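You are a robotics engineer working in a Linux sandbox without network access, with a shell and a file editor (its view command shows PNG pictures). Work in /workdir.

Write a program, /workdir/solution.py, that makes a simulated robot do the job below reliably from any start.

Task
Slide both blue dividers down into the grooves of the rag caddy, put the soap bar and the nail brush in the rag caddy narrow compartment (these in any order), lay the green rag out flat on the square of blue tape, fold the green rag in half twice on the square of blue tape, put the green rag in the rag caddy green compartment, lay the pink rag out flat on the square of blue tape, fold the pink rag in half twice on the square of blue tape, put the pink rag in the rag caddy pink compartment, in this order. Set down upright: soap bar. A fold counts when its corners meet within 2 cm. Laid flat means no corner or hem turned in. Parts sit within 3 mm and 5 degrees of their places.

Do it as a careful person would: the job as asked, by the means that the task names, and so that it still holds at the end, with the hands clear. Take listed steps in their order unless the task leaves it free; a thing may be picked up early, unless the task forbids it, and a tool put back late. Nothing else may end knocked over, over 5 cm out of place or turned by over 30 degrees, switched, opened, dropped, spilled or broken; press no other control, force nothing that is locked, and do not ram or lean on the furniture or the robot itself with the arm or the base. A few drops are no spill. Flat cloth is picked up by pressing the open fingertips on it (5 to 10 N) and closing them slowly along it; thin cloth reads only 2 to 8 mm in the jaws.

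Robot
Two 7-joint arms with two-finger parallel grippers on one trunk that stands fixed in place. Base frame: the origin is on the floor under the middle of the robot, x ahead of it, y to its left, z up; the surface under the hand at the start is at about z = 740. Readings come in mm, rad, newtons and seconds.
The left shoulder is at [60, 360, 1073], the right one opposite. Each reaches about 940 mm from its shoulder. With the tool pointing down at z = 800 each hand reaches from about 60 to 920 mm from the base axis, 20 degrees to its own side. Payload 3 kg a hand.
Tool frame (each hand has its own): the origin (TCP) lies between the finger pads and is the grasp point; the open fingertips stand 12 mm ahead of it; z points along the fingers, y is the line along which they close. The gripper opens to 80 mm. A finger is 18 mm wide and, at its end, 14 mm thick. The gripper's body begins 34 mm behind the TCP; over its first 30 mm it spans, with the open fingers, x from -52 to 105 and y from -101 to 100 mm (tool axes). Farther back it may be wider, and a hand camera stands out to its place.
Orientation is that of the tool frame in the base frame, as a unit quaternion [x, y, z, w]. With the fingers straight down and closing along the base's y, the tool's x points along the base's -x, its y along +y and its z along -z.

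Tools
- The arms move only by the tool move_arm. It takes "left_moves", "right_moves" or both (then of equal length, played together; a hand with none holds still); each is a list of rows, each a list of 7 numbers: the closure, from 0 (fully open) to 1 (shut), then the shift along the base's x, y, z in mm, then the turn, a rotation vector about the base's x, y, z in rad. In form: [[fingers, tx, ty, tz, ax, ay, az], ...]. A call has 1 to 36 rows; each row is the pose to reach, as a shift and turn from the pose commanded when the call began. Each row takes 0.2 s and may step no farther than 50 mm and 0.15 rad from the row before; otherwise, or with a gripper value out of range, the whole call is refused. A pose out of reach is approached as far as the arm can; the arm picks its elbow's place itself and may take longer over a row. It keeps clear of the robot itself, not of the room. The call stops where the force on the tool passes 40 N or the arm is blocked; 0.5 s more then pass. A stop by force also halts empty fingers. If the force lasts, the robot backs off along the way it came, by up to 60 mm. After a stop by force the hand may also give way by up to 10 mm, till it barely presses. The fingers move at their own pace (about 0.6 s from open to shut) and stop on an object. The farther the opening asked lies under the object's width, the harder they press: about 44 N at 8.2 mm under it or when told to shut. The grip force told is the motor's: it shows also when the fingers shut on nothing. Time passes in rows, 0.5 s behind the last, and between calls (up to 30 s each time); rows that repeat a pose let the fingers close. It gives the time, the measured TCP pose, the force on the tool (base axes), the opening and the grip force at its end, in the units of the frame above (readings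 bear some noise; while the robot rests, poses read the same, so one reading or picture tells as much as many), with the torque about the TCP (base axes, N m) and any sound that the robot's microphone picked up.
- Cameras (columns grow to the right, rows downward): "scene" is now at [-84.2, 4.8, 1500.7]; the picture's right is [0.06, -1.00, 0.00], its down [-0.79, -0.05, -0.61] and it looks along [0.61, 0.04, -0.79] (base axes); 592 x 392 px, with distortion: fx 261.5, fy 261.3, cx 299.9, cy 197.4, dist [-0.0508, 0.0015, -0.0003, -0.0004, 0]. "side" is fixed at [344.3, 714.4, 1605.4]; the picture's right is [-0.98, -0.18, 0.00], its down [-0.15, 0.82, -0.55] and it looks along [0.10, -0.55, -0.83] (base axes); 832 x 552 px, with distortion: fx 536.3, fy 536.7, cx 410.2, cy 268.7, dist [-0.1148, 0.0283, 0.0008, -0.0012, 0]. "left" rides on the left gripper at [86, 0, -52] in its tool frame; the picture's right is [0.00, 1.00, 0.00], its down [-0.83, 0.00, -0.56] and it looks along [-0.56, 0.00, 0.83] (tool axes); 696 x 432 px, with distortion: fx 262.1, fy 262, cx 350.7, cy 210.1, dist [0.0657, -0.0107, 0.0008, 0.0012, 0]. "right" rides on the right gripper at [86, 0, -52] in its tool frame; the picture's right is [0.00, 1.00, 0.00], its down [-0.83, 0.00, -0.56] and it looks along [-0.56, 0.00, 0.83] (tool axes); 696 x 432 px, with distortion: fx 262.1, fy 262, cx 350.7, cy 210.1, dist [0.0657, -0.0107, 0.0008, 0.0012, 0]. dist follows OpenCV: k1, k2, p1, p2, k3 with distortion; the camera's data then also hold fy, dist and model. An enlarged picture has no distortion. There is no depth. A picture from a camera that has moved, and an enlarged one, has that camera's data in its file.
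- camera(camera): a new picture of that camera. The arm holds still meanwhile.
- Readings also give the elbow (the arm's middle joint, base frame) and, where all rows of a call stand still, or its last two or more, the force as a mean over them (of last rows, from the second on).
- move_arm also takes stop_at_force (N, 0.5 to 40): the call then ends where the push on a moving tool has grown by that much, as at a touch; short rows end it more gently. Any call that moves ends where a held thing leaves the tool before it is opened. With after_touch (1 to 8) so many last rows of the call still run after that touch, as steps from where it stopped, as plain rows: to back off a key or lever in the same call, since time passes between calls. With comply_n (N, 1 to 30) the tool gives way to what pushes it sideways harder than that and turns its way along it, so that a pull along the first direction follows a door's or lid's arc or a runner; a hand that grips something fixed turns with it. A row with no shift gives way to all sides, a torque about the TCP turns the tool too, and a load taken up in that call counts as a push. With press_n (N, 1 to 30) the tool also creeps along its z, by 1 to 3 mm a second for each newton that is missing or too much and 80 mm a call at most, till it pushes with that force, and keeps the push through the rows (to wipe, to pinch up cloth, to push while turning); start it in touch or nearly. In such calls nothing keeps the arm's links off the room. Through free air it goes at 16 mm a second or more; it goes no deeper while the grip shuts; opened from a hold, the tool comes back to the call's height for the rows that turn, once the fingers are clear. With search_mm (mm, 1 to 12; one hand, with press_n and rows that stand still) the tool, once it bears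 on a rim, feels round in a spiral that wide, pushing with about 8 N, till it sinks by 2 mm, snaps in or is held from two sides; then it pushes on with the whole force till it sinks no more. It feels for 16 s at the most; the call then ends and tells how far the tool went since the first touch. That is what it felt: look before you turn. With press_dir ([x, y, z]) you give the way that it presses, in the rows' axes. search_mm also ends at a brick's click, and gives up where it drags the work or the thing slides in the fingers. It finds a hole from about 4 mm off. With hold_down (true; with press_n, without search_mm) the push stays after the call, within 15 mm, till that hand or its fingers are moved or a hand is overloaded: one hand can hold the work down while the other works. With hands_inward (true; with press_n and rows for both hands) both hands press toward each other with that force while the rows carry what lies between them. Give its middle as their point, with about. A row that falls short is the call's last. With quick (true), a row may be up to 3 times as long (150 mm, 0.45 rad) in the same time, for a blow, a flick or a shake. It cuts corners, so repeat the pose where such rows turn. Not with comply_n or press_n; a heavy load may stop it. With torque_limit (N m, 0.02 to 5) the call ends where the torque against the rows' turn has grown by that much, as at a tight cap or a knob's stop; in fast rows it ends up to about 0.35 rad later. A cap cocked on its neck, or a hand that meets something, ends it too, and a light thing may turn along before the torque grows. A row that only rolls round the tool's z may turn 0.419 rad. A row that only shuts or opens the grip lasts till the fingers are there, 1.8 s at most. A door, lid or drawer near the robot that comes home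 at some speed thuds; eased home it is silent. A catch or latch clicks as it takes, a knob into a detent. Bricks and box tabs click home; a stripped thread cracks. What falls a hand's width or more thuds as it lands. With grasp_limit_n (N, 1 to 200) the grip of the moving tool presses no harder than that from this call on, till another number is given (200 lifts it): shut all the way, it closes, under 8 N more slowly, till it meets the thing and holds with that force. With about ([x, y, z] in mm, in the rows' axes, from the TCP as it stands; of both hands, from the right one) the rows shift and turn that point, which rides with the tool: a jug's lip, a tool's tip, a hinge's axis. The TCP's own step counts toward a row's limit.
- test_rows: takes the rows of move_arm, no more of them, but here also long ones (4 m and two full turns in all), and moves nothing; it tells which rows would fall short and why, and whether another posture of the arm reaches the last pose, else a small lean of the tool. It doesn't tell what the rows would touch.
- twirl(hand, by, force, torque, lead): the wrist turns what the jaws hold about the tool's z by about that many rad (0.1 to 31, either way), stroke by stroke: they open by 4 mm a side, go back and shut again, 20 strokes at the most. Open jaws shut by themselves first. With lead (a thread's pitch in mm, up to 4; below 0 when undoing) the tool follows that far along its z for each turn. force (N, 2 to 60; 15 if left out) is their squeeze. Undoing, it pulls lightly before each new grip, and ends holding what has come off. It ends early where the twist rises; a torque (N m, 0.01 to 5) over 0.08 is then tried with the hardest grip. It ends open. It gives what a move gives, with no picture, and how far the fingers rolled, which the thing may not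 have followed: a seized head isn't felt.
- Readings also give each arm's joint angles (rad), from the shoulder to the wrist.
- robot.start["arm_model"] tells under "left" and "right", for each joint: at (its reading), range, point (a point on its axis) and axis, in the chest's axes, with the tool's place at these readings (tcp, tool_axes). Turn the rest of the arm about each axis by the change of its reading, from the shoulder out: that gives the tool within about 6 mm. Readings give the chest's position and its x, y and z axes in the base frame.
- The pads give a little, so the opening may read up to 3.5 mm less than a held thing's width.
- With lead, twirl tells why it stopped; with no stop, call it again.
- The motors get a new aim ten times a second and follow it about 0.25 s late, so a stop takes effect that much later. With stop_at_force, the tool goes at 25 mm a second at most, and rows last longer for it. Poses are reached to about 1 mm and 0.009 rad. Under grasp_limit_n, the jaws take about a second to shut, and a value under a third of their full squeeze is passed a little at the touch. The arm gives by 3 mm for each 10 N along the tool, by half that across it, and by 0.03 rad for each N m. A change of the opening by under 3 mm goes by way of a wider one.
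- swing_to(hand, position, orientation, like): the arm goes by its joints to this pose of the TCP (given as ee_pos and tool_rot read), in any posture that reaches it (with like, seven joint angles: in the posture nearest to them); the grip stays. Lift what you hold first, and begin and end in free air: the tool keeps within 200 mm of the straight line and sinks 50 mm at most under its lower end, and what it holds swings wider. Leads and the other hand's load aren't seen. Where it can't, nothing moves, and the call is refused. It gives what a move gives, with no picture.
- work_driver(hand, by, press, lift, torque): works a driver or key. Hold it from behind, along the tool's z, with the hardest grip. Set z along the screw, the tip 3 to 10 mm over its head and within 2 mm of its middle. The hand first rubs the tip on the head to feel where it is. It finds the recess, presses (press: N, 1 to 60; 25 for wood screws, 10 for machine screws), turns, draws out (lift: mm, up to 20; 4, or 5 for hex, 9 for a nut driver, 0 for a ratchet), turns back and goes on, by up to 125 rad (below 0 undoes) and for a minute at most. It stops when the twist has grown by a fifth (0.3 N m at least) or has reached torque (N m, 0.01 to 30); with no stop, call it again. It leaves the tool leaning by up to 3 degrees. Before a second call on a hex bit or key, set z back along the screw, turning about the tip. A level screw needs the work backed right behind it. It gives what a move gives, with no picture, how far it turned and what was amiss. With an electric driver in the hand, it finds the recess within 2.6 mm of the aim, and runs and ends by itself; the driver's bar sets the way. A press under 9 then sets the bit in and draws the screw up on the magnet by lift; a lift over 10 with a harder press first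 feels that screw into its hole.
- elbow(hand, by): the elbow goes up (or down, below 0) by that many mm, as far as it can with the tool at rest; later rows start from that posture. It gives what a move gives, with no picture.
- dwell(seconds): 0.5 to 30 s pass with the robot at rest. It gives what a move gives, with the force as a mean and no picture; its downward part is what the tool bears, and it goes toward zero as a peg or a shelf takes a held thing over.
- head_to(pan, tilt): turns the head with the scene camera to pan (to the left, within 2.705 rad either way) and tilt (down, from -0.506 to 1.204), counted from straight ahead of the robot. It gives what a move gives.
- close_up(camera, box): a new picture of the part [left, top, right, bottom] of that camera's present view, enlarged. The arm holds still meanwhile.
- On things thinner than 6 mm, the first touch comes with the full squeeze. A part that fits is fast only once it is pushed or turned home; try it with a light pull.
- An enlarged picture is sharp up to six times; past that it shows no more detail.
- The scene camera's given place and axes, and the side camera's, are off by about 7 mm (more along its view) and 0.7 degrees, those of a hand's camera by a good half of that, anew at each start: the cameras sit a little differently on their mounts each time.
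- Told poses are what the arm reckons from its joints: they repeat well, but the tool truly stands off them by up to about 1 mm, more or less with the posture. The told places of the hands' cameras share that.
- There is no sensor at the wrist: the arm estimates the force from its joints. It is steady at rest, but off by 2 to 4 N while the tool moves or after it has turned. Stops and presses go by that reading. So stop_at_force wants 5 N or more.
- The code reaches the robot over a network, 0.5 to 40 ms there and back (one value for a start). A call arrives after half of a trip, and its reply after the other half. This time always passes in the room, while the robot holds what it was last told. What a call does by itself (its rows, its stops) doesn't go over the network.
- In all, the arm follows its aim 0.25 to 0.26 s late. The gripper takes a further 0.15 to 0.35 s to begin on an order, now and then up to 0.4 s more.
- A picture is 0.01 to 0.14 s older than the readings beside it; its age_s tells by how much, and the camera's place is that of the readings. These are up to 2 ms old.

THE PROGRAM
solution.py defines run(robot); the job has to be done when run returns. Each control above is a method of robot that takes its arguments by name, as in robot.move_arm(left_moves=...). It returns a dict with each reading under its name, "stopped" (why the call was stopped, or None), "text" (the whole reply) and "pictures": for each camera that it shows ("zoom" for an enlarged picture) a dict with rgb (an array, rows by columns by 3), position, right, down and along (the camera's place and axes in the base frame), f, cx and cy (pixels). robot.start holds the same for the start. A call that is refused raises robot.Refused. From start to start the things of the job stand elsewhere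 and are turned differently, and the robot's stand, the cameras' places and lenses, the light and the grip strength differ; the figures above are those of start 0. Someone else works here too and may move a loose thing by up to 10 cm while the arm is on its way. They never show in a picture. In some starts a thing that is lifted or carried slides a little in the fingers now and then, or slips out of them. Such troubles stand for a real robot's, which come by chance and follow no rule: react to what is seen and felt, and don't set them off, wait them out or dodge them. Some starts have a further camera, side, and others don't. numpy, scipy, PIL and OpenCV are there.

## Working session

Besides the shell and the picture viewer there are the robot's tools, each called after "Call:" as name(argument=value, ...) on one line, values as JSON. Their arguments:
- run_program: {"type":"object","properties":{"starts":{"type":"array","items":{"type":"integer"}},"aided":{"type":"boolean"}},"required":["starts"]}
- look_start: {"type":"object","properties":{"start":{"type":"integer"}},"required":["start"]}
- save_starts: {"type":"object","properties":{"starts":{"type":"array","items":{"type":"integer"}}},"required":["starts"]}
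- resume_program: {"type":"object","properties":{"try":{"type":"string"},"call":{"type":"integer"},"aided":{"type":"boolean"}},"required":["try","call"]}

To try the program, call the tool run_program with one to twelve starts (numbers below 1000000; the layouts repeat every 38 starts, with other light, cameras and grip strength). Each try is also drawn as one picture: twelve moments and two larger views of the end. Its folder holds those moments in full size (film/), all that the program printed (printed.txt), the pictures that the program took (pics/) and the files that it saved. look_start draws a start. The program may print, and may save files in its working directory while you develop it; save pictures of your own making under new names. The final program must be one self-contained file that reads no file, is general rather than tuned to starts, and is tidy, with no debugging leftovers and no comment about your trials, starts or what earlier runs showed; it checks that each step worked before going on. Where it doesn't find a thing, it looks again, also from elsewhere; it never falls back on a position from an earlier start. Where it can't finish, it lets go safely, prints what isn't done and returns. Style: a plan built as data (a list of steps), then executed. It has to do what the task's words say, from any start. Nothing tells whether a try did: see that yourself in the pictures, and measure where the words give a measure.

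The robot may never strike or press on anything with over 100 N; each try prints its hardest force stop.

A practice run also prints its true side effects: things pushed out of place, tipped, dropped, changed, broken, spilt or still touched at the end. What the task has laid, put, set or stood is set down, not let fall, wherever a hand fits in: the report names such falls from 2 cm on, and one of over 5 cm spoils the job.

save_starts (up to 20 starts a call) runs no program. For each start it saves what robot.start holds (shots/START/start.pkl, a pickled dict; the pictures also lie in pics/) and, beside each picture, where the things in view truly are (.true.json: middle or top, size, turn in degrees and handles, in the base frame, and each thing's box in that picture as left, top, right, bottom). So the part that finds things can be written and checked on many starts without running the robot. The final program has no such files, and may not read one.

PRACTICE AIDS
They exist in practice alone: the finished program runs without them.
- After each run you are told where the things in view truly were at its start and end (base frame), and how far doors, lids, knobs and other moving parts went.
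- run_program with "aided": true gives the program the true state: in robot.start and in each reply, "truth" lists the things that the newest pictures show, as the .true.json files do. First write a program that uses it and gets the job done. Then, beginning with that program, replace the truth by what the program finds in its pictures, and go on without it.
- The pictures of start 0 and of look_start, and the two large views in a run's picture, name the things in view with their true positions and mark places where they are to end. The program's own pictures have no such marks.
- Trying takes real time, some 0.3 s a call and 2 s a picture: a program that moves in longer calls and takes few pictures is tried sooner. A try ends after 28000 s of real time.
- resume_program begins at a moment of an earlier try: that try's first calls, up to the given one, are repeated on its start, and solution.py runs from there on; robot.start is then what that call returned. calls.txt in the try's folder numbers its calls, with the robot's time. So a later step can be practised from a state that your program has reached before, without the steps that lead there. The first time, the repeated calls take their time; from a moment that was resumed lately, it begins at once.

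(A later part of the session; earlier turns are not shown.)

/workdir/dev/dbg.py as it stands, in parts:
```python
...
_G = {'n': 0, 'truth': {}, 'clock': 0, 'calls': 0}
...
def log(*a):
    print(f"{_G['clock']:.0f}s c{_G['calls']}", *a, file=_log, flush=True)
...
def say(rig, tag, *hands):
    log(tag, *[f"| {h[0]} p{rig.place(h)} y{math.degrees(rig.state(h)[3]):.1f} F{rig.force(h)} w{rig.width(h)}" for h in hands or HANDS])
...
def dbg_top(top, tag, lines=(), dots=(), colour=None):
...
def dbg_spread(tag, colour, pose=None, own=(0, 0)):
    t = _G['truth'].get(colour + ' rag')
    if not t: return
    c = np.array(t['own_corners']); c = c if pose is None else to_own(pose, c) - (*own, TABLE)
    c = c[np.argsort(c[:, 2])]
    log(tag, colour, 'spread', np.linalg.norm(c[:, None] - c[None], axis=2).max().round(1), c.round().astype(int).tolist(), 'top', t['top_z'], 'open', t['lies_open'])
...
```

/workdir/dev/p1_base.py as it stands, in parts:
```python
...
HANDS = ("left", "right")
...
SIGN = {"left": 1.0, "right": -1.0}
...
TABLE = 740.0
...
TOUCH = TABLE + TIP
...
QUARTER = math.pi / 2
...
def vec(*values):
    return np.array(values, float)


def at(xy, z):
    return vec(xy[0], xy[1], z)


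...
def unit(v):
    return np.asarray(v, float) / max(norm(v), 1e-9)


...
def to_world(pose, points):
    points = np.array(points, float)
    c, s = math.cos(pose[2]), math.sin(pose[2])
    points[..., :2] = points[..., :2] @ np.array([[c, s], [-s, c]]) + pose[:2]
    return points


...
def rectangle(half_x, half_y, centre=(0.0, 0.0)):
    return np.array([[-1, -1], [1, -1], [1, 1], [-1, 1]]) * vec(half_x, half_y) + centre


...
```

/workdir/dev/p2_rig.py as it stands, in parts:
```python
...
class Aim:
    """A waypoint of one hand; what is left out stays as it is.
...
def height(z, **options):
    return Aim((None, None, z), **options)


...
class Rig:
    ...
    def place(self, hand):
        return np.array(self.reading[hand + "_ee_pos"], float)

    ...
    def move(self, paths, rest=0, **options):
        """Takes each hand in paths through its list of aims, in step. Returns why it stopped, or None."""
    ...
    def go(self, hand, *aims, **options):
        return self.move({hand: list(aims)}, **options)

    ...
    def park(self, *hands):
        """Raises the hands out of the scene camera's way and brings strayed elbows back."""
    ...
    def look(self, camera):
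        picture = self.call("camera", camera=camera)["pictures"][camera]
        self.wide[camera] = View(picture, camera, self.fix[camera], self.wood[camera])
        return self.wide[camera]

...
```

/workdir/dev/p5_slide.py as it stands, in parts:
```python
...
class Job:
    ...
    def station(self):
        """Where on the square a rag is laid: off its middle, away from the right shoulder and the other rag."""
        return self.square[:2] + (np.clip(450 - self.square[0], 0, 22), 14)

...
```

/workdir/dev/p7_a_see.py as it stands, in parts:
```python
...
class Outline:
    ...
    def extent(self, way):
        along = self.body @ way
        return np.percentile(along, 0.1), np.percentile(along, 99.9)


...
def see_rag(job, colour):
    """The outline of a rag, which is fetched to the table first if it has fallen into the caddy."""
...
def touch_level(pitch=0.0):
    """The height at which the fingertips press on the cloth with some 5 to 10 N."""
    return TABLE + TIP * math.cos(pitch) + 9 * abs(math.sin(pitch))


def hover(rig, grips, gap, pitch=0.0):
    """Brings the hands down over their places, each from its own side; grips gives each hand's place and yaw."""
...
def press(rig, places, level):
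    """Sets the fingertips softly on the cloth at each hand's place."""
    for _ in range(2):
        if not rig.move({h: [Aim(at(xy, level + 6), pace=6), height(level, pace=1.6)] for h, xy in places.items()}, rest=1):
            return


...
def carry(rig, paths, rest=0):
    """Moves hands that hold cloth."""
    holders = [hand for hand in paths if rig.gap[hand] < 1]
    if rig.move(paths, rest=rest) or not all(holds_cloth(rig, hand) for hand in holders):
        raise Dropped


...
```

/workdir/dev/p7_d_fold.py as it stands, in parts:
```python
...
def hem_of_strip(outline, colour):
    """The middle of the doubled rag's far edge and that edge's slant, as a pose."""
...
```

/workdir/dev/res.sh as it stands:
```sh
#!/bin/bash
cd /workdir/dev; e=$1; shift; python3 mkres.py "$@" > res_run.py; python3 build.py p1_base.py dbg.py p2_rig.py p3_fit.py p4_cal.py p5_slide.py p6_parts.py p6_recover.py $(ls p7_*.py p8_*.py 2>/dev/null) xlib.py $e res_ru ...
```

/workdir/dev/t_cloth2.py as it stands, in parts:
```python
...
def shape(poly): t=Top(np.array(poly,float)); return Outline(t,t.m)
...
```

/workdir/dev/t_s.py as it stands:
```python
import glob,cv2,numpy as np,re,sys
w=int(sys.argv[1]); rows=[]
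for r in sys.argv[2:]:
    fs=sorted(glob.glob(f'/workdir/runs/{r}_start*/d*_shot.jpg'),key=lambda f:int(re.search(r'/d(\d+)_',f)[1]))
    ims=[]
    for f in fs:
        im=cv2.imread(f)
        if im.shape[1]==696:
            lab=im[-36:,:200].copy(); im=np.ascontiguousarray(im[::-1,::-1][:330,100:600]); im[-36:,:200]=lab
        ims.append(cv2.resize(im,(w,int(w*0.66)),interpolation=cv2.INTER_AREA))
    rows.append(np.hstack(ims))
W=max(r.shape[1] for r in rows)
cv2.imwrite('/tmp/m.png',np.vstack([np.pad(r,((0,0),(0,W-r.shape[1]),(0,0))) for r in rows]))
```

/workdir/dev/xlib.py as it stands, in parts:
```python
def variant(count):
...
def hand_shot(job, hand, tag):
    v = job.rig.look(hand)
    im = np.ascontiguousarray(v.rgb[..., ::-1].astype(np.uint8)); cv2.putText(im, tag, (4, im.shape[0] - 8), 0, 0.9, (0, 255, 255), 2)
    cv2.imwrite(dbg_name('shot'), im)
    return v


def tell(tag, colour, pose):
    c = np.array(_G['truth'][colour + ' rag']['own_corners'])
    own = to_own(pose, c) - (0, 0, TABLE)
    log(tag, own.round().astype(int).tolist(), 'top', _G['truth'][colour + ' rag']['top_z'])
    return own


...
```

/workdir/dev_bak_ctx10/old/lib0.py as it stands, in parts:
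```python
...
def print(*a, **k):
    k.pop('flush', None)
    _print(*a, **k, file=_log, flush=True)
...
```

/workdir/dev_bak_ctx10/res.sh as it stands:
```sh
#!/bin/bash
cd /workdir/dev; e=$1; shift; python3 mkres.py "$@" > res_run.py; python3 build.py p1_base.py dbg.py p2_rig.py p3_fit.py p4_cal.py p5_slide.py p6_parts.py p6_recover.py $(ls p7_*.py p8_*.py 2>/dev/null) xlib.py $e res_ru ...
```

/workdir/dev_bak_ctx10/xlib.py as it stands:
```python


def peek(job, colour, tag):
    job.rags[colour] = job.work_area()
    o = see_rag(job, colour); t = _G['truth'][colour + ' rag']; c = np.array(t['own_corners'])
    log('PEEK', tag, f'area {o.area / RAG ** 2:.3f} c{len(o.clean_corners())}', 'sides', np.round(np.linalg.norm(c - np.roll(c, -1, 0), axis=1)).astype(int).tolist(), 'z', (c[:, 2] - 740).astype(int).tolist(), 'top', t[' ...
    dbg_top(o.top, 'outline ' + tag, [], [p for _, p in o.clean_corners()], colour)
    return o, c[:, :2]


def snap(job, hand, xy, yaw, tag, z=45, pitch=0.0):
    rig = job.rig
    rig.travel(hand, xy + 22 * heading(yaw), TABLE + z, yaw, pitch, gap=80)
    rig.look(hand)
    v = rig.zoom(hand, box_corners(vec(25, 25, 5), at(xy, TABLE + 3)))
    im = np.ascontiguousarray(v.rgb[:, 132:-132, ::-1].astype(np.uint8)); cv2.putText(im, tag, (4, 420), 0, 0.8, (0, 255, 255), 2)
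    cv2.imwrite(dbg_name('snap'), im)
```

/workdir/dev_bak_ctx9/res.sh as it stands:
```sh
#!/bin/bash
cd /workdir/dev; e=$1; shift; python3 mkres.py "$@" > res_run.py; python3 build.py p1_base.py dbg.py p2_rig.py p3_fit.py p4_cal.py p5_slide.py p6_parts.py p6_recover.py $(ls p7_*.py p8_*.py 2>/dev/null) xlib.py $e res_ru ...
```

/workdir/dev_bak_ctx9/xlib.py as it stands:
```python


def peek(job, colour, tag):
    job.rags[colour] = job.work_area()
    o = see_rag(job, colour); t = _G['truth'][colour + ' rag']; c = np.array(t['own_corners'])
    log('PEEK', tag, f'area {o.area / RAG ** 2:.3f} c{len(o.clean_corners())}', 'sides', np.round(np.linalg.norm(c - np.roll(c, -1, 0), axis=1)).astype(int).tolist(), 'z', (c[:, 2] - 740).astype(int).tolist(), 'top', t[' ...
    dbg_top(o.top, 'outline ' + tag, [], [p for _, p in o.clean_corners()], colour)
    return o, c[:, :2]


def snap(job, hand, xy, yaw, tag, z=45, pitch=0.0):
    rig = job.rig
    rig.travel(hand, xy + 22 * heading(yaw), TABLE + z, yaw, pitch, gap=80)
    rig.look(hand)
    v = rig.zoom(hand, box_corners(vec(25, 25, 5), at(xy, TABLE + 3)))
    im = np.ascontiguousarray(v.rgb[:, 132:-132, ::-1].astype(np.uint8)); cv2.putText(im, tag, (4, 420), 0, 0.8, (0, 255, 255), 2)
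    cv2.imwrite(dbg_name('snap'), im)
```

View /tmp/m.png

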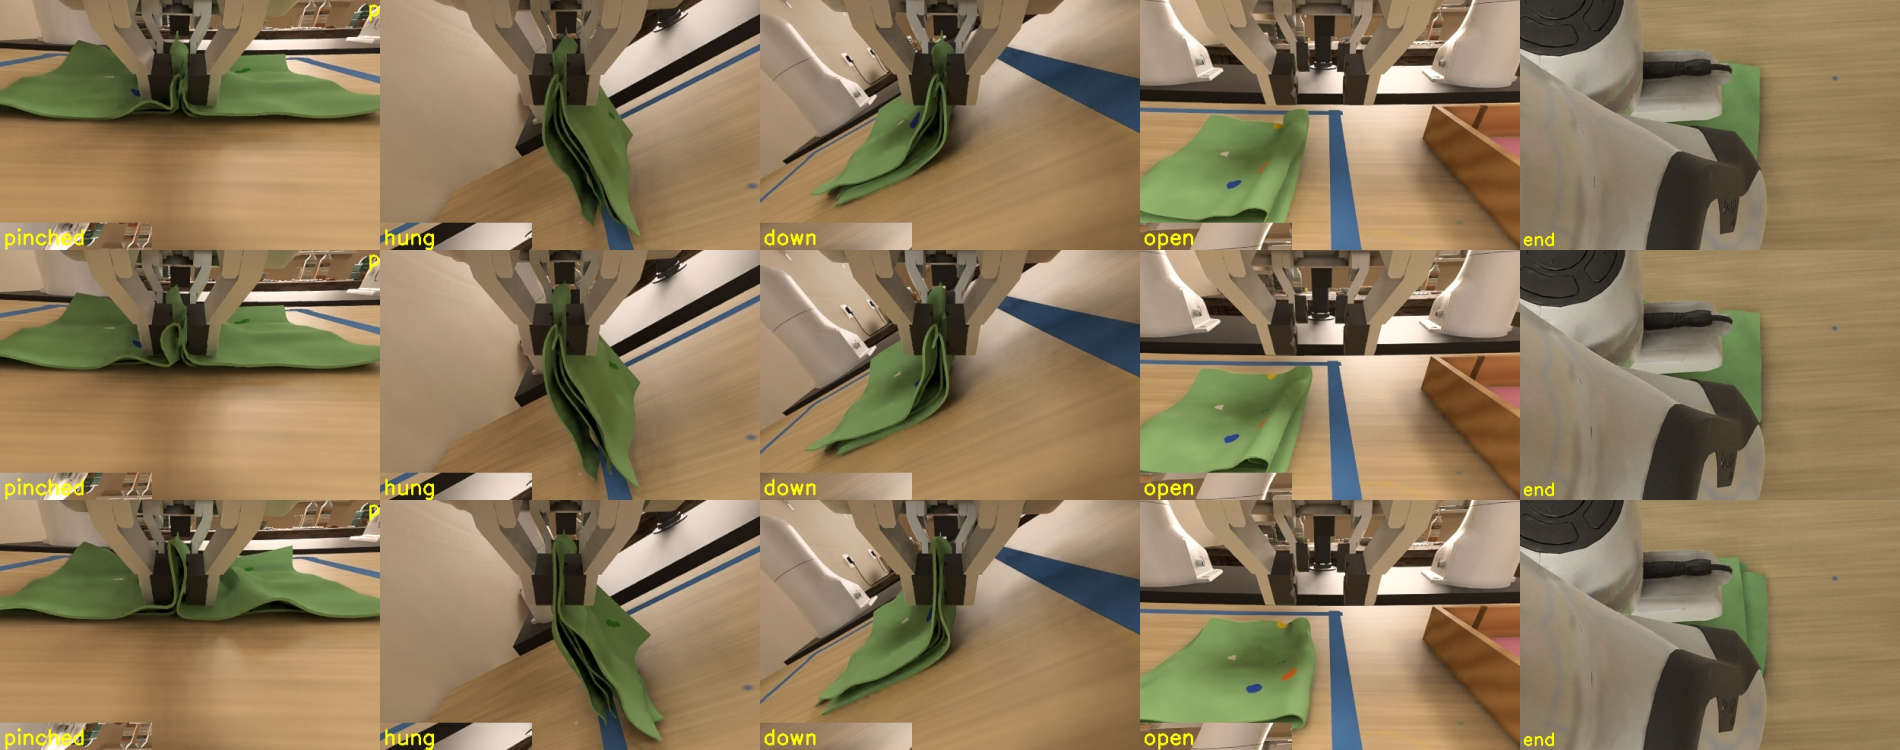

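```bash
cd /workdir/dev; cat >> xlib.py <<'EOF'


def top_shot(job, tag, colour):
    job.rig.park(); job.rig.look('scene')
    job.rags[colour] = rectangle(110, 110, np.array(_G['truth'][colour + ' rag']['centre'][:2]))
    pack = see_rag(job, colour); dbg_top(pack.top, 'shot ' + tag, [], [], colour)
    return pack


def funnel(job, colour, length=168, gap=44, back=30, lean=-0.38):
    rig = job.rig
    pack = top_shot(job, 'before', colour)
    way = unit(vec(1, -1))
    heel = vec(pack.extent(vec(1, 0))[0] + 4, pack.extent(vec(0, 1))[1] - 4)
    pose = np.r_[heel, 0]
    tell('before', colour, pose); log('diag', np.array(pack.extent(way)) - heel @ way)
    heel = heel + way * (pack.extent(way)[0] - heel @ way)
    yaws = {'left': -math.pi / 4, 'right': 3 * math.pi / 4}
    goal = {'left': heel + way * (back / 2 - 9 - 6), 'right': heel + way * (length + 9 - gap / 2)}
    start = {'left': goal['left'] - 14 * way, 'right': goal['right'] + 42 * way}
    pitch = {'left': lean, 'right': 0}; gaps = {'left': back, 'right': gap}
    rig.move({h: [Aim(at(start[h] - SIGN[h] * 40 * way, TABLE + 190), yaws[h], pitch[h], 0, gaps[h]), Aim(at(start[h], TABLE + 70)),
                  height(touch_level(pitch[h]) + 6, pace=25), height(touch_level(pitch[h]) - 0.3, pace=3)] for h in HANDS}, rest=1)
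    say(rig, 'fence'); hand_shot(job, 'right', 'fence')
    rig.move({h: [Aim((*goal[h], None), pace=5)] for h in HANDS}, rest=1)
    say(rig, 'in'); hand_shot(job, 'right', 'squeezed'); tell('squeezed', colour, pose)
    rig.move({h: [Aim((*(goal[h] - SIGN[h] * 22 * way), None), pace=8), height(TABLE + 70)] for h in HANDS}, rest=1)
    hand_shot(job, 'right', 'freed'); tell('freed', colour, pose)
    top_shot(job, 'after', colour)
    dbg_spread('FUNNEL', colour)
EOF
cat > x2.py <<'EOF'

def exp(job, tag):
    funnel(job, 'green')
EOF
grep -n "" ../runs/057_start2/calls.txt | tail -3; ./res.sh x2.py 057:2:187 056:2:186
```

```text
186:186 360.6 s move_arm
187:187 360.6 s camera
188:188 360.6 s close_up
2896 lines
```

Call:
resume_program(try="057_start2", call=187, aided=true)

```text
start 2: the program ran to its end; ended at 391 s after 18 calls; force stops 1, the hardest at 40 N; side effects: none; picture: runs/060_start2/film.png
truly, at the start (base frame, mm): rag caddy middle [420.0, 228.0, 760.0], turned 179.0 degrees; divider middle [660.0, -221.0, 769.0], turned 40.0 degrees; divider middle [631.0, -188.0, 769.0], turned 40.0 degrees; soap bar middle [747.0, -119.0, 764.0], turned 130.0 degrees; rag caddy narrow compartment top [417.0, 54.0, 746.0], turned 179.0 degrees; nail brush middle [796.0, -77.0, 764.0], turned 130.0 degrees; green rag middle [353.0, -435.0, 758.0], its own corners [[291.0, -530.0, 741.0], [336.0, -447.0, 741.0], [355.0, -308.0, 741.0], [341.0, -489.0, 771.0]], 27% lying open; square of blue tape top [440.0, -140.0, 740.0], turned -90.0 degrees; rag caddy green compartment top [422.0, 337.0, 746.0], turned 179.0 degrees; pink rag middle [575.0, -434.0, 759.0], its own corners [[623.0, -445.0, 741.0], [584.0, -342.0, 750.0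], [528.0, -341.0, 741.0], [549.0, -554.0, 741.0]], 34% lying open; rag caddy pink compartment top [419.0, 163.0, 746.0], turned 179.0 degrees; divider board middle [695.0, -163.0, 750.0], turned 40.0 degrees
truly, at the end (base frame, mm): rag caddy middle [459.0, 327.0, 760.0], turned 179.0 degrees; divider middle [799.0, -360.0, 769.0], turned 41.0 degrees; divider middle [771.0, -327.0, 769.0], turned 41.0 degrees; soap bar middle [887.0, -258.0, 764.0], turned 131.0 degrees; rag caddy narrow compartment top [457.0, 154.0, 746.0], turned 179.0 degrees; nail brush middle [935.0, -216.0, 764.0], turned 131.0 degrees; green rag middle [435.0, -69.0, 746.0], its own corners [[501.0, -117.0, 741.0], [496.0, -126.0, 741.0], [483.0, -139.0, 741.0], [491.0, -139.0, 749.0]], 25% lying open; square of blue tape top [440.0, -140.0, 740.0], turned -90.0 degrees; rag caddy green compartment top [460.0, 436.0, 746.0], turned 179.0 degrees; pink rag middle [575.0, -434.0, 759.0], its own corners [[623.0, -445.0, 741.0], [584.0, -342.0, 750.0], [528.0, -341.0, 741.0], [549.0, -554.0, 741.0]], 34% lying open; rag caddy pink compartment top [458.0, 263.0, 746.0], turned 179.0 degrees
```

Call:
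resume_program(try="056_start2", call=186, aided=true)

```text
start 2: the program ran to its end; ended at 391 s after 17 calls; force stops 1, the hardest at 40 N; side effects: none; picture: runs/061_start2/film.png
truly, at the start (base frame, mm): rag caddy middle [420.0, 228.0, 760.0], turned 179.0 degrees; divider middle [660.0, -221.0, 769.0], turned 40.0 degrees; divider middle [631.0, -188.0, 769.0], turned 40.0 degrees; soap bar middle [747.0, -119.0, 764.0], turned 130.0 degrees; rag caddy narrow compartment top [417.0, 54.0, 746.0], turned 179.0 degrees; nail brush middle [796.0, -77.0, 764.0], turned 130.0 degrees; green rag middle [353.0, -435.0, 758.0], its own corners [[291.0, -530.0, 741.0], [336.0, -447.0, 741.0], [355.0, -308.0, 741.0], [341.0, -489.0, 771.0]], 27% lying open; square of blue tape top [440.0, -140.0, 740.0], turned -90.0 degrees; rag caddy green compartment top [422.0, 337.0, 746.0], turned 179.0 degrees; pink rag middle [575.0, -434.0, 759.0], its own corners [[623.0, -445.0, 741.0], [584.0, -342.0, 750.0], [528.0, -341.0, 741.0], [549.0, -554.0, 741.0]], 34% lying open; rag caddy pink compartment top [419.0, 163.0, 746.0], turned 179.0 degrees; divider board middle [695.0, -163.0, 750.0], turned 40.0 degrees
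truly, at the end (base frame, mm): rag caddy middle [459.0, 327.0, 760.0], turned 179.0 degrees; divider middle [799.0, -360.0, 769.0], turned 41.0 degrees; divider middle [771.0, -327.0, 769.0], turned 41.0 degrees; soap bar middle [887.0, -258.0, 764.0], turned 131.0 degrees; rag caddy narrow compartment top [457.0, 154.0, 746.0], turned 179.0 degrees; nail brush middle [935.0, -216.0, 764.0], turned 131.0 degrees; green rag middle [433.0, -56.0, 746.0], its own corners [[492.0, -114.0, 741.0], [456.0, -120.0, 741.0], [498.0, -115.0, 742.0], [502.0, -118.0, 749.0]], 27% lying open; square of blue tape top [440.0, -140.0, 740.0], turned -90.0 degrees; rag caddy green compartment top [460.0, 436.0, 746.0], turned 179.0 degrees; pink rag middle [575.0, -434.0, 759.0], its own corners [[623.0, -445.0, 741.0], [584.0, -342.0, 750.0], [528.0, -341.0, 741.0], [549.0, -554.0, 741.0]], 34% lying open; rag caddy pink compartment top [458.0, 263.0, 746.0], turned 179.0 degrees
```

```bash
cd /workdir/dev; for r in 060 061; do cut -c1-190 ../runs/${r}_start2/log.txt | grep -v FOLD1; done; python3 t_s.py 380 060 061
```

```text
368s c5 before [[129, -111, 1], [121, -116, 1], [108, -132, 1], [115, -133, 11]] top 779.0
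368s c5 diag [ 14.8 176.8]
375s c6 fence | l p[369.7  -8.1 754.4] y-45.2 F[-0.8 -1.1  2.5] w29.4 | r p[ 518.6 -157.6  752.3] y134.8 F[1.8 0.5 0.7] w43.5
375s c7    strays left 0 of 10 (array([ -33.6,   78.3, 1209. ]), np.float64(-210.7785866462397)) [-1.02, -0.99, 2.16, 2.37, 2.02, 0.57, -1.24] now -211.0
380s c9 in | l p[379.6 -18.9 754.7] y-45.2 F[-0.9 -0.1  1.4] w29.3 | r p[ 488.8 -127.6  752.4] y134.8 F[ 0.3 -1.8  4.8] w43.3
380s c10 squeezed [[129, -106, 1], [126, -118, 1], [111, -130, 1], [119, -131, 7]] top 767.0
380s c10    strays left 0 of 6 (array([ -10.9,   79.7, 1224.9]), np.float64(-190.52448256762105)) [-1.09, -0.92, 2.22, 2.35, 2.0, 0.5, -1.27] now -190.0
383s c12    STOP in row 4 (right hand): the force on the tool passed its limit at 40
383s c13 freed [[132, -109, 1], [127, -118, 1], [114, -131, 1], [122, -131, 9]] top 766.0
383s c13    strays left 7 of 22 (array([  59.7,  235.5, 1374.9]), np.float64(-76.40343260697023)) [-0.88, -0.23, 1.89, 3.1, 0.14, 0.43, -0.17] now -133.0
384s c14    strays left 14 of 22 (array([ 192.5,  386.7, 1370.4]), np.float64(63.05887168779993)) [-3.95, -0.27, 4.36, 1.92, 2.83, -1.0, -2.94] now -46.0
391s c18 FUNNEL green spread 28.4 [[501, -117, 741], [496, -126, 741], [483, -139, 741], [491, -139, 749]] top 766.0 open 0.25
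391s c18 done
370s c5 before [[129, -122, 1], [93, -128, 1], [135, -123, 2], [139, -126, 9]] top 764.0
370s c5 diag [ 10.1 188.1]
377s c6 fence | l p[360.2  10.9 754.6] y-44.9 F[ 2.  -0.7  2.9] w29.4 | r p[ 509.7 -138.4  752.5] y135.0 F[ 3.3 -0.5  0.1] w43.9
377s c7    strays left 0 of 10 (array([ -28.7,   84.6, 1224.5]), np.float64(-202.71885394259772)) [-1.02, -0.93, 2.19, 2.42, 2.09, 0.52, -1.33] now -203.0
380s c9    STOP in row 4 (left hand): the force on the tool passed its limit at 40 
380s c9 in | l p[360.7  10.2 754.8] y-45.1 F[-2.2 -0.3  1.7] w29.6 | r p[ 503.2 -132.1  752.5] y135.0 F[ 0.3 -0.2  1.3] w43.9
380s c10 squeezed [[129, -122, 1], [93, -128, 1], [135, -123, 2], [139, -126, 9]] top 764.0
380s c10    strays left 0 of 5 (array([ -36.5,   85.6, 1221.5]), np.float64(-208.88564412631544)) [-1.0, -0.94, 2.17, 2.44, 2.09, 0.55, -1.32] now -209.0
384s c13 freed [[129, -122, 1], [93, -128, 1], [135, -123, 2], [139, -126, 9]] top 764.0
391s c17 FUNNEL green spread 46.7 [[492, -114, 741], [456, -120, 741], [498, -115, 742], [502, -118, 749]] top 764.0 open 0.27
391s c17 done
```

View /tmp/m.png

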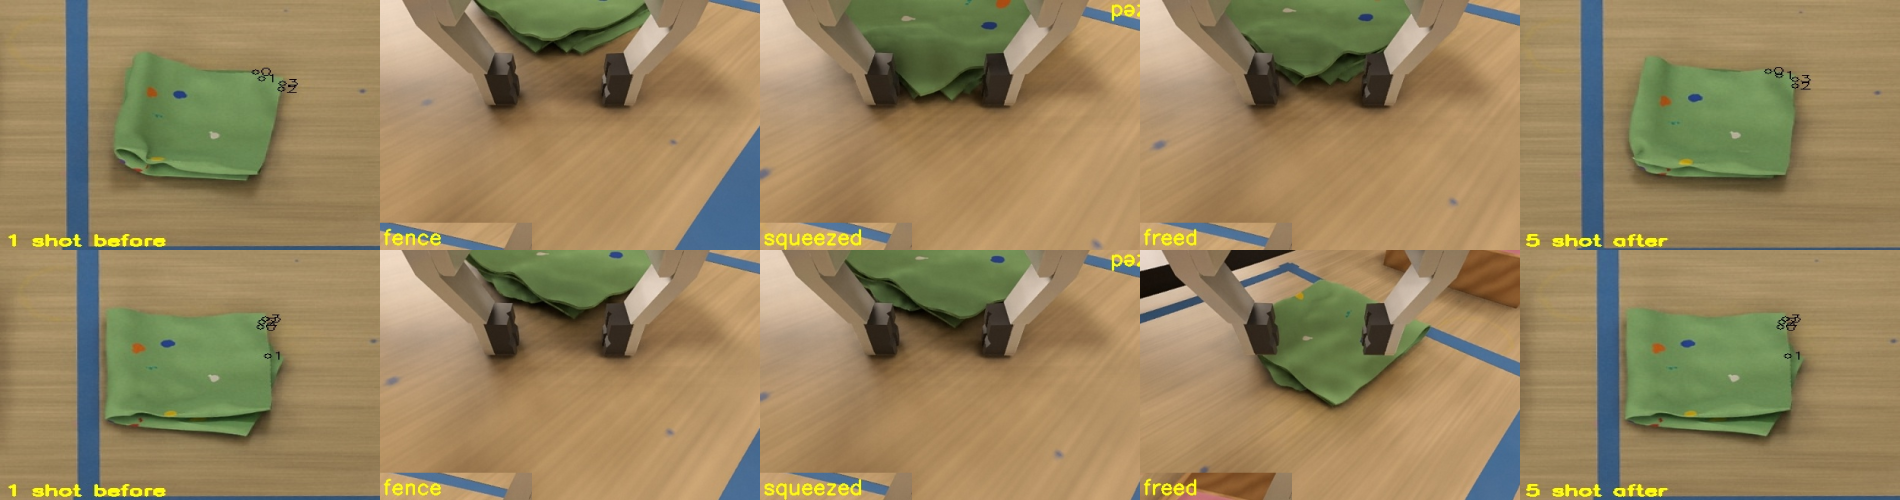

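```bash
cd /workdir/dev; for r in 051 052 053; do grep -E "variant|pinched|hung|open|pressed" ../runs/${r}_start2/log.txt | cut -c1-150; done; python3 t_s.py 520 051 052 053; for r in 044 045; do grep -E "variant|pinched|hung|open|pressed|tail|over|down" ../runs/${r}_start2/log.txt | cut -c1-150; done
```

```text
0s c1 variant {'gap': 80}
345s c4 pressed 5.7
347s c6 pinched [[-3, 96, 8], [-9, 95, 6], [-11, -94, 1], [-3, -95, 8]] top 772.0
350s c8 hung [[0, 22, 39], [-16, 9, 31], [-19, -14, 31], [-7, -23, 36]] top 897.0
356s c12 open [[11, 36, 1], [-5, 22, 1], [-10, 20, 5], [-2, 21, 13]] top 772.0
356s c12 SINGLE green spread 26.7 [[515, -103, 741], [499, -117, 741], [494, -119, 745], [502, -118, 753]] top 772.0 open 0.23
0s c1 variant {'gap': 62}
345s c4 pressed 7.0
350s c6 pinched [[-2, 105, 8], [-8, 105, 6], [-13, -107, 1], [-6, -107, 9]] top 774.0
353s c8 hung [[6, 8, 37], [-11, 2, 30], [-25, -18, 24], [-14, -36, 33]] top 896.0
360s c12 open [[12, 25, 1], [-1, 14, 1], [-10, 7, 5], [1, 13, 14]] top 779.0
360s c12 SINGLE green spread 28.7 [[516, -114, 741], [503, -125, 741], [494, -132, 745], [505, -126, 754]] top 779.0 open 0.25
0s c1 variant {'gap': 80, 'off': 4, 'at_x': -58}
345s c4 pressed 6.3
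347s c6 pinched [[1, 92, 9], [-6, 93, 6], [-8, -99, 1], [-1, -99, 7]] top 779.0
350s c8 hung [[-9, 25, 39], [-22, 8, 33], [-13, -13, 21], [-7, -19, 23]] top 890.0
356s c12 open [[2, 41, 1], [-15, 24, 1], [-6, 10, 1], [-2, 10, 6]] top 773.0
356s c12 SINGLE green spread 32.0 [[506, -98, 741], [489, -115, 741], [498, -129, 741], [502, -129, 746]] top 773.0 open 0.26
0s c1 variant 0
323s c7 pressed | l p[440.8  -9.7 754.2] y-88.9 F[0.4 2.  5.7] w30.0 | r p[ 443.6 -237.1  754.1] y91.0 F[-0.1 -1.6  5.1] w30.0
324s c8 pinched | l p[440.3 -10.  754.2] y-88.9 F[ 0.2 -0.4  4.3] w2.3 | r p[ 444.3 -237.   754.1] y91.1 F[ 0.9 -0.8  6.6] w1.7
347s c19 pressed | l p[ 399.6 -219.7  756.5] y1.1 F[0.4 1.4 8.1] w56.0 | r p[ 487.6 -216.2  756.9] y181.3 F[-1.4 -1.1 16. ] w55.9
353s c20 pinched | l p[ 399.4 -220.2  756.6] y1.3 F[1.8 1.5 8.6] w7.6 | r p[ 488.8 -216.6  756.7] y181.1 F[ 1.3 -1.4 11.8] w9.3
353s c21 pinched [[4, 107, 6], [-6, 111, 6], [-11, -111, 0], [-4, -115, 4]] top 763.0
356s c23 hung [[0, 15, 29], [-76, -6, 1], [-33, -10, 177], [-11, -20, 202]] top 987.0
359s c26 tail [[0, 26, 1], [-96, -7, 1], [-32, 141, 44], [-10, 138, 69]] top 853.0
361s c28 over [[-3, 59, 1], [-89, 1, 1], [-81, 96, 3], [-48, 58, 24]] top 808.0
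365s c30 down | l p[ 359.5 -117.2  757.9] y-0.2 F[-0.5  1.9 15.9] w3.0 | r p[ 447.9 -117.1  757.2] y180.1 F[-1.5 -1.7  6.3] w8.9
365s c31 down [[-4, 60, 1], [-88, 3, 1], [-82, 98, 4], [-49, 40, 4]] top 765.0
369s c34 open [[-4, 60, 1], [-88, 3, 1], [-86, 99, 5], [-49, 25, 6]] top 770.0
369s c34 ZIGZAG green spread 101.5 [[501, -129, 741], [417, -186, 741], [419, -90, 745], [456, -164, 746]] top 770.0 open 0.31
0s c1 variant {'gap': 80}
322s c7 pressed | l p[440.3  -9.3 754.2] y-89.2 F[0.  1.5 7. ] w30.0 | r p[ 443.7 -236.4  754.1] y91.1 F[ 0.1 -0.7  3.8] w30.0
324s c8 pinched | l p[440.7  -9.8 754.2] y-89.2 F[ 1.1 -0.4  5.7] w2.3 | r p[ 444.2 -236.1  754.1] y91.1 F[ 1.5 -0.9  5.8] w2.1
347s c19 pressed [np.float64(11.4), np.float64(12.4)]
353s c22 pinched [[1, 94, 8], [-5, 95, 6], [-9, -92, 1], [-1, -94, 9]] top 776.0
356s c24 hung [[10, -3, 28], [-5, -7, 26], [-19, -20, 25], [-11, -24, 29]] top 891.0
360s c26 down [[11, 32, 1], [3, 28, 1], [-12, 22, 4], [-3, 21, 10]] top 791.0
362s c29 open [[11, 32, 1], [3, 28, 1], [-12, 22, 5], [-3, 22, 13]] top 762.0
362s c29 INVERTED green spread 25.4 [[515, -107, 741], [507, -111, 741], [492, -117, 745], [501, -117, 753]] top 762.0 open 0.26
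```

View /tmp/m.png

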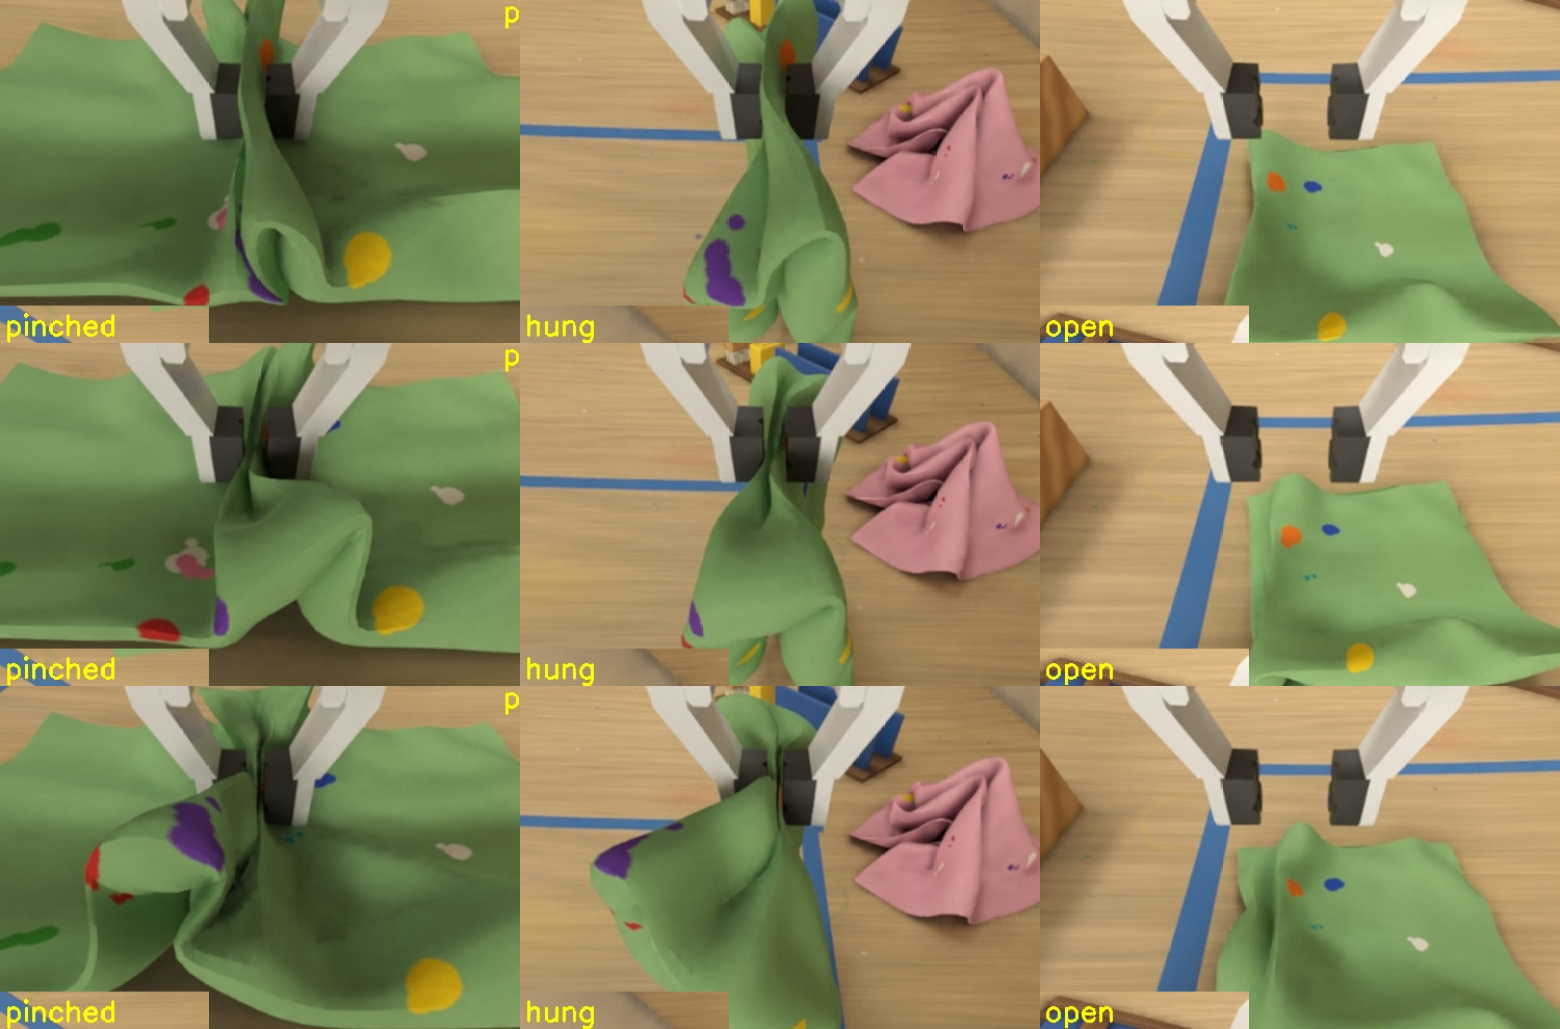

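```bash
cd /workdir/dev; cat >> xlib.py <<'EOF'


def over(job, colour, at_x=-55, inside=30, gap=44, dent=True, slack=6, short=10, lean=0.0, push=0.5):
    rig, hem = job.rig, hem_of_strip(job.outline, colour)
    own = tell('strip', colour, hem)
    half = 131
    if dent:
        xy = to_world(hem, vec(-122, 0))
        hover(rig, {'right': (xy, math.pi + hem[2])}, 0)
        press(rig, {'right': xy}, TOUCH - 1); say(rig, 'dent', 'right')
        rig.go('right', height(TABLE + 45, pace=20))
    grip = vec(at_x, half - inside + gap / 2)
    xy = to_world(hem, grip)
    rig.go('right', Aim(at(xy, TABLE + 45), math.pi + hem[2], 0, 0.05, gap), rest=1)
    press(rig, {'right': xy}, TOUCH - push + 0.5); say(rig, 'pressed', 'right')
    rig.go('right', Aim(gap=0)); say(rig, 'pinched', 'right')
    hand_shot(job, 'right', 'pinched'); tell('pinched', colour, hem)
    R = half - inside - slack
    arc = lambda t, r=R: Aim(at(to_world(hem, vec(at_x, r * math.cos(t))), TOUCH + 8 + r * math.sin(t)), roll=lean * (t / math.pi), pace=20)
    carry(rig, {'right': [arc(t) for t in np.linspace(0.3, QUARTER, 5)]}, rest=1)
    hand_shot(job, 'right', 'top'); tell('top', colour, hem)
    carry(rig, {'right': [arc(t, R + (slack + short) * (t - QUARTER) / QUARTER) for t in np.linspace(QUARTER, math.pi - 0.12, 6)[1:]]}, rest=1)
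    hand_shot(job, 'right', 'down'); tell('down', colour, hem)
    rig.go('right', Aim(gap=30), rest=1)
    hand_shot(job, 'right', 'open'); tell('open', colour, hem)
    rig.go('right', Aim(rig.place('right') + (0, -55, 0), pace=8), height(TABLE + 70, roll=0), rest=1)
    hand_shot(job, 'right', 'wiped'); tell('wiped', colour, hem)
    dbg_spread('OVER', colour)
    top_shot(job, 'end', colour)
EOF
cat > x2.py <<'EOF'

def exp(job, tag):
    colour = 'green'
    options = [dict(), dict(dent=False, inside=20, gap=36, lean=-0.5)][variant(2)]
    log('variant', options)
    job.rags[colour] = rectangle(90, 150, job.station()); job.outline = see_rag(job, colour)
    over(job, colour, **options)
EOF
python3 - <<'EOF'
import numpy as np
from scipy.spatial.transform import Rotation as R
turn=lambda v:R.from_rotvec(v).as_matrix()
A=turn([0,0,np.pi])@turn([0.5,0,0])@np.diag([-1,1,-1.])
print('yaw pi, roll +0.5: fingers point',A[:,2],' y axis',A[:,1])
EOF
echo 0 > counter; ./res.sh x2.py 045:2:174
```

```text
yaw pi, roll +0.5: fingers point [-5.87126951e-17 -4.79425539e-01 -8.77582562e-01]  y axis [-1.07472868e-16 -8.77582562e-01  4.79425539e-01]
2929 lines
```

Call:
resume_program(try="045_start2", call=174, aided=true)

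```text
start 2: the program ran to its end; ended at 369 s after 20 calls; force stops 0; side effects: none; picture: runs/062_start2/film.png
truly, at the start (base frame, mm): rag caddy middle [420.0, 228.0, 760.0], turned 179.0 degrees; divider middle [660.0, -221.0, 769.0], turned 40.0 degrees; divider middle [631.0, -188.0, 769.0], turned 40.0 degrees; soap bar middle [747.0, -119.0, 764.0], turned 130.0 degrees; rag caddy narrow compartment top [417.0, 54.0, 746.0], turned 179.0 degrees; nail brush middle [796.0, -77.0, 764.0], turned 130.0 degrees; green rag middle [353.0, -435.0, 758.0], its own corners [[291.0, -530.0, 741.0], [336.0, -447.0, 741.0], [355.0, -308.0, 741.0], [341.0, -489.0, 771.0]], 27% lying open; square of blue tape top [440.0, -140.0, 740.0], turned -90.0 degrees; rag caddy green compartment top [422.0, 337.0, 746.0], turned 179.0 degrees; pink rag middle [575.0, -434.0, 759.0], its own corners [[623.0, -445.0, 741.0], [584.0, -342.0, 750.0], [528.0, -341.0, 741.0], [549.0, -554.0, 741.0]], 34% lying open; rag caddy pink compartment top [419.0, 163.0, 746.0], turned 179.0 degrees; divider board middle [695.0, -163.0, 750.0], turned 40.0 degrees
truly, at the end (base frame, mm): rag caddy middle [459.0, 327.0, 760.0], turned 179.0 degrees; divider middle [799.0, -360.0, 769.0], turned 41.0 degrees; divider middle [771.0, -327.0, 769.0], turned 41.0 degrees; soap bar middle [887.0, -258.0, 764.0], turned 131.0 degrees; rag caddy narrow compartment top [457.0, 154.0, 746.0], turned 179.0 degrees; nail brush middle [935.0, -216.0, 764.0], turned 131.0 degrees; green rag middle [434.0, -199.0, 747.0], its own corners [[495.0, -288.0, 748.0], [495.0, -268.0, 751.0], [492.0, -236.0, 741.0], [503.0, -231.0, 743.0]], 29% lying open; square of blue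 tape top [440.0, -140.0, 740.0], turned -90.0 degrees; rag caddy green compartment top [460.0, 436.0, 746.0], turned 179.0 degrees; pink rag middle [575.0, -434.0, 759.0], its own corners [[623.0, -445.0, 741.0], [584.0, -342.0, 750.0], [528.0, -341.0, 741.0], [549.0, -554.0, 741.0]], 34% lying open; rag caddy pink compartment top [458.0, 263.0, 746.0], turned 179.0 degrees
```

Call:
resume_program(try="045_start2", call=174, aided=true)

```text
start 2: the program ran to its end; ended at 373 s after 29 calls; force stops 0; side effects: none; picture: runs/063_start2/film.png
truly, at the start (base frame, mm): rag caddy middle [420.0, 228.0, 760.0], turned 179.0 degrees; divider middle [660.0, -221.0, 769.0], turned 40.0 degrees; divider middle [631.0, -188.0, 769.0], turned 40.0 degrees; soap bar middle [747.0, -119.0, 764.0], turned 130.0 degrees; rag caddy narrow compartment top [417.0, 54.0, 746.0], turned 179.0 degrees; nail brush middle [796.0, -77.0, 764.0], turned 130.0 degrees; green rag middle [353.0, -435.0, 758.0], its own corners [[291.0, -530.0, 741.0], [336.0, -447.0, 741.0], [355.0, -308.0, 741.0], [341.0, -489.0, 771.0]], 27% lying open; square of blue tape top [440.0, -140.0, 740.0], turned -90.0 degrees; rag caddy green compartment top [422.0, 337.0, 746.0], turned 179.0 degrees; pink rag middle [575.0, -434.0, 759.0], its own corners [[623.0, -445.0, 741.0], [584.0, -342.0, 750.0], [528.0, -341.0, 741.0], [549.0, -554.0, 741.0]], 34% lying open; rag caddy pink compartment top [419.0, 163.0, 746.0], turned 179.0 degrees; divider board middle [695.0, -163.0, 750.0], turned 40.0 degrees
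truly, at the end (base frame, mm): rag caddy middle [459.0, 327.0, 760.0], turned 179.0 degrees; divider middle [799.0, -360.0, 769.0], turned 41.0 degrees; divider middle [771.0, -327.0, 769.0], turned 41.0 degrees; soap bar middle [887.0, -258.0, 764.0], turned 131.0 degrees; rag caddy narrow compartment top [457.0, 154.0, 746.0], turned 179.0 degrees; nail brush middle [935.0, -216.0, 764.0], turned 131.0 degrees; green rag middle [439.0, -177.0, 750.0], its own corners [[481.0, -268.0, 741.0], [515.0, -139.0, 741.0], [494.0, -240.0, 741.0], [504.0, -235.0, 749.0]], 31% lying open; square of blue tape top [440.0, -140.0, 740.0], turned -90.0 degrees; rag caddy green compartment top [460.0, 436.0, 746.0], turned 179.0 degrees; pink rag middle [575.0, -434.0, 759.0], its own corners [[623.0, -445.0, 741.0], [584.0, -342.0, 750.0], [528.0, -341.0, 741.0], [549.0, -554.0, 741.0]], 34% lying open; rag caddy pink compartment top [458.0, 263.0, 746.0], turned 179.0 degrees
```

```bash
cd /workdir/dev; for r in 062 063; do cut -c1-190 ../runs/${r}_start2/log.txt | grep -v FOLD1; done; python3 t_s.py 480 062 063; python3 -c "
import cv2,numpy as np
im=cv2.imread('/tmp/m.png'); h=im.shape[0]//2; w=im.shape[1]//2
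cv2.imwrite('/tmp/m.png', np.vstack([im[:h,:w],im[:h,w:2*w],im[h:,:w],im[h:,w:2*w]]))"
```

```text
0s c1 variant {}
0s c2    strip slant 0.024 x [-129.6    0.3] y 262.0 area 0.493
0s c2 strip [[-1, 131, 8], [-7, 131, 5], [-12, -131, 1], [-5, -132, 8]] top 761.0
347s c4 dent | r p[ 382.7 -131.2  754.6] y181.4 F[3.7 0.5 4.2] w0.0
352s c7 pressed | r p[447.2  -6.7 753.8] y181.3 F[-0.2 -2.3  5.2] w44.3
353s c8 pinched | r p[447.9  -6.5 754.4] y181.4 F[ 3.7 -1.1  4.9] w3.4
353s c9 pinched [[-10, 136, 10], [-21, 137, 5], [-14, -101, 1], [-3, -96, 7]] top 768.0
356s c11 top [[-11, 10, 107], [-26, 16, 107], [-16, -106, 1], [-6, -100, 7]] top 865.0
359s c13 down [[-10, -103, 26], [-24, -93, 27], [-15, -106, 1], [-4, -103, 3]] top 789.0
360s c15 open [[-4, -121, 21], [-16, -119, 32], [-15, -107, 1], [-4, -103, 3]] top 789.0
363s c17 wiped [[-13, -159, 8], [-13, -139, 11], [-15, -107, 1], [-4, -103, 3]] top 771.0
363s c17 OVER green spread 57.8 [[492, -236, 741], [503, -231, 743], [495, -288, 748], [495, -268, 751]] top 771.0 open 0.29
369s c20 done
0s c1 variant {'dent': False, 'inside': 20, 'gap': 36, 'lean': -0.5}
0s c2    strip slant 0.024 x [-129.6    0.3] y 262.0 area 0.493
0s c2 strip [[-1, 131, 8], [-7, 131, 5], [-12, -131, 1], [-5, -132, 8]] top 761.0
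346s c4 pressed | r p[446.1  -0.7 753.9] y181.6 F[ 1.3 -1.8  5.8] w35.9
348s c5 pinched | r p[446.8  -0.  755. ] y181.5 F[2.5 0.7 5.2] w6.8
348s c6 pinched [[-4, 132, 6], [-9, 135, 6], [-13, -111, 1], [-3, -107, 8]] top 764.0
351s c8 top [[-6, 4, 106], [10, 76, 1], [-13, -111, 1], [-3, -107, 8]] top 871.0
351s c8    strays right 1 of 11 (array([ 201. , -432.2, 1358.7]), np.float64(110.8369747411611)) [-1.0, 0.38, 1.29, 2.68, -0.27, 0.28, -2.65] now 95.0
352s c9    strays right 6 of 11 (array([ 207.3, -382.9, 1363.7]), np.float64(62.89568983786896)) [-0.59, 0.27, 0.86, 2.67, 0.8, 0.28, -3.7] now 32.0
354s c10    strays right 0 of 5 (array([ 207.3, -383.4, 1363.7]), np.float64(63.29553702624682)) [-0.59, 0.27, 0.86, 2.67, 0.8, 0.28, -3.69] now 49.0
355s c11    strays right 0 of 5 (array([ 207.4, -383.4, 1363.6]), np.float64(63.34309560461206)) [-0.59, 0.27, 0.86, 2.67, 0.8, 0.28, -3.69] now 50.0
356s c12    strays right 0 of 2 (array([ 252.5, -459.1, 1317.7]), np.float64(130.40123321282314)) [-0.78, 0.54, 0.89, 2.66, 0.56, 0.13, -3.68] now 117.0
357s c13    strays right 0 of 2 (array([ 252.5, -459.1, 1317.7]), np.float64(130.39037024899386)) [-0.78, 0.54, 0.89, 2.66, 0.56, 0.13, -3.68] now 116.0
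358s c15 down [[-9, -97, 22], [11, -11, 1], [-12, -111, 1], [-3, -107, 10]] top 786.0
358s c15    strays right 0 of 2 (array([ 252.7, -464.3, 1315.4]), np.float64(133.94964089025925)) [-0.8, 0.55, 0.9, 2.66, 0.52, 0.12, -3.66] now 134.0
358s c16    strays right 0 of 2 (array([ 252.7, -464.2, 1315.4]), np.float64(133.91264478529206)) [-0.8, 0.55, 0.9, 2.66, 0.53, 0.12, -3.66] now 133.0
360s c18 open [[-15, -104, 21], [11, -11, 1], [-13, -111, 1], [-3, -107, 9]] top 786.0
360s c18    strays right 0 of 12 (array([ 249.6, -467. , 1316.6]), np.float64(132.42011366469004)) [-0.81, 0.54, 0.9, 2.66, 0.52, 0.14, -3.67] now 133.0
361s c19    strays right 0 of 12 (array([ 249.6, -467. , 1316.6]), np.float64(132.42011366469004)) [-0.81, 0.54, 0.9, 2.66, 0.52, 0.14, -3.67] now 133.0
362s c20    strays right 0 of 9 (array([ 239.3, -486.7, 1314.9]), np.float64(136.03066189824506)) [-0.92, 0.55, 0.91, 2.68, 0.37, 0.15, -3.61] now 137.0
362s c21    strays right 0 of 9 (array([ 239.3, -486.6, 1315. ]), np.float64(135.95989943995176)) [-0.92, 0.55, 0.91, 2.68, 0.37, 0.15, -3.61] now 137.0
364s c22    strays right 0 of 6 (array([ 228. , -504.8, 1312.9]), np.float64(138.9465685771797)) [-1.01, 0.56, 0.91, 2.68, 0.23, 0.18, -3.56] now 140.0
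364s c23    strays right 0 of 6 (array([ 228. , -504.7, 1312.9]), np.float64(138.923287433119)) [-1.01, 0.56, 0.91, 2.68, 0.23, 0.18, -3.56] now 140.0
367s c26 wiped [[-27, -139, 1], [11, -11, 1], [-13, -111, 1], [-3, -107, 9]] top 782.0
367s c26 OVER green spread 133.4 [[481, -268, 741], [515, -139, 741], [494, -240, 741], [504, -235, 749]] top 782.0 open 0.31
373s c29 done
```

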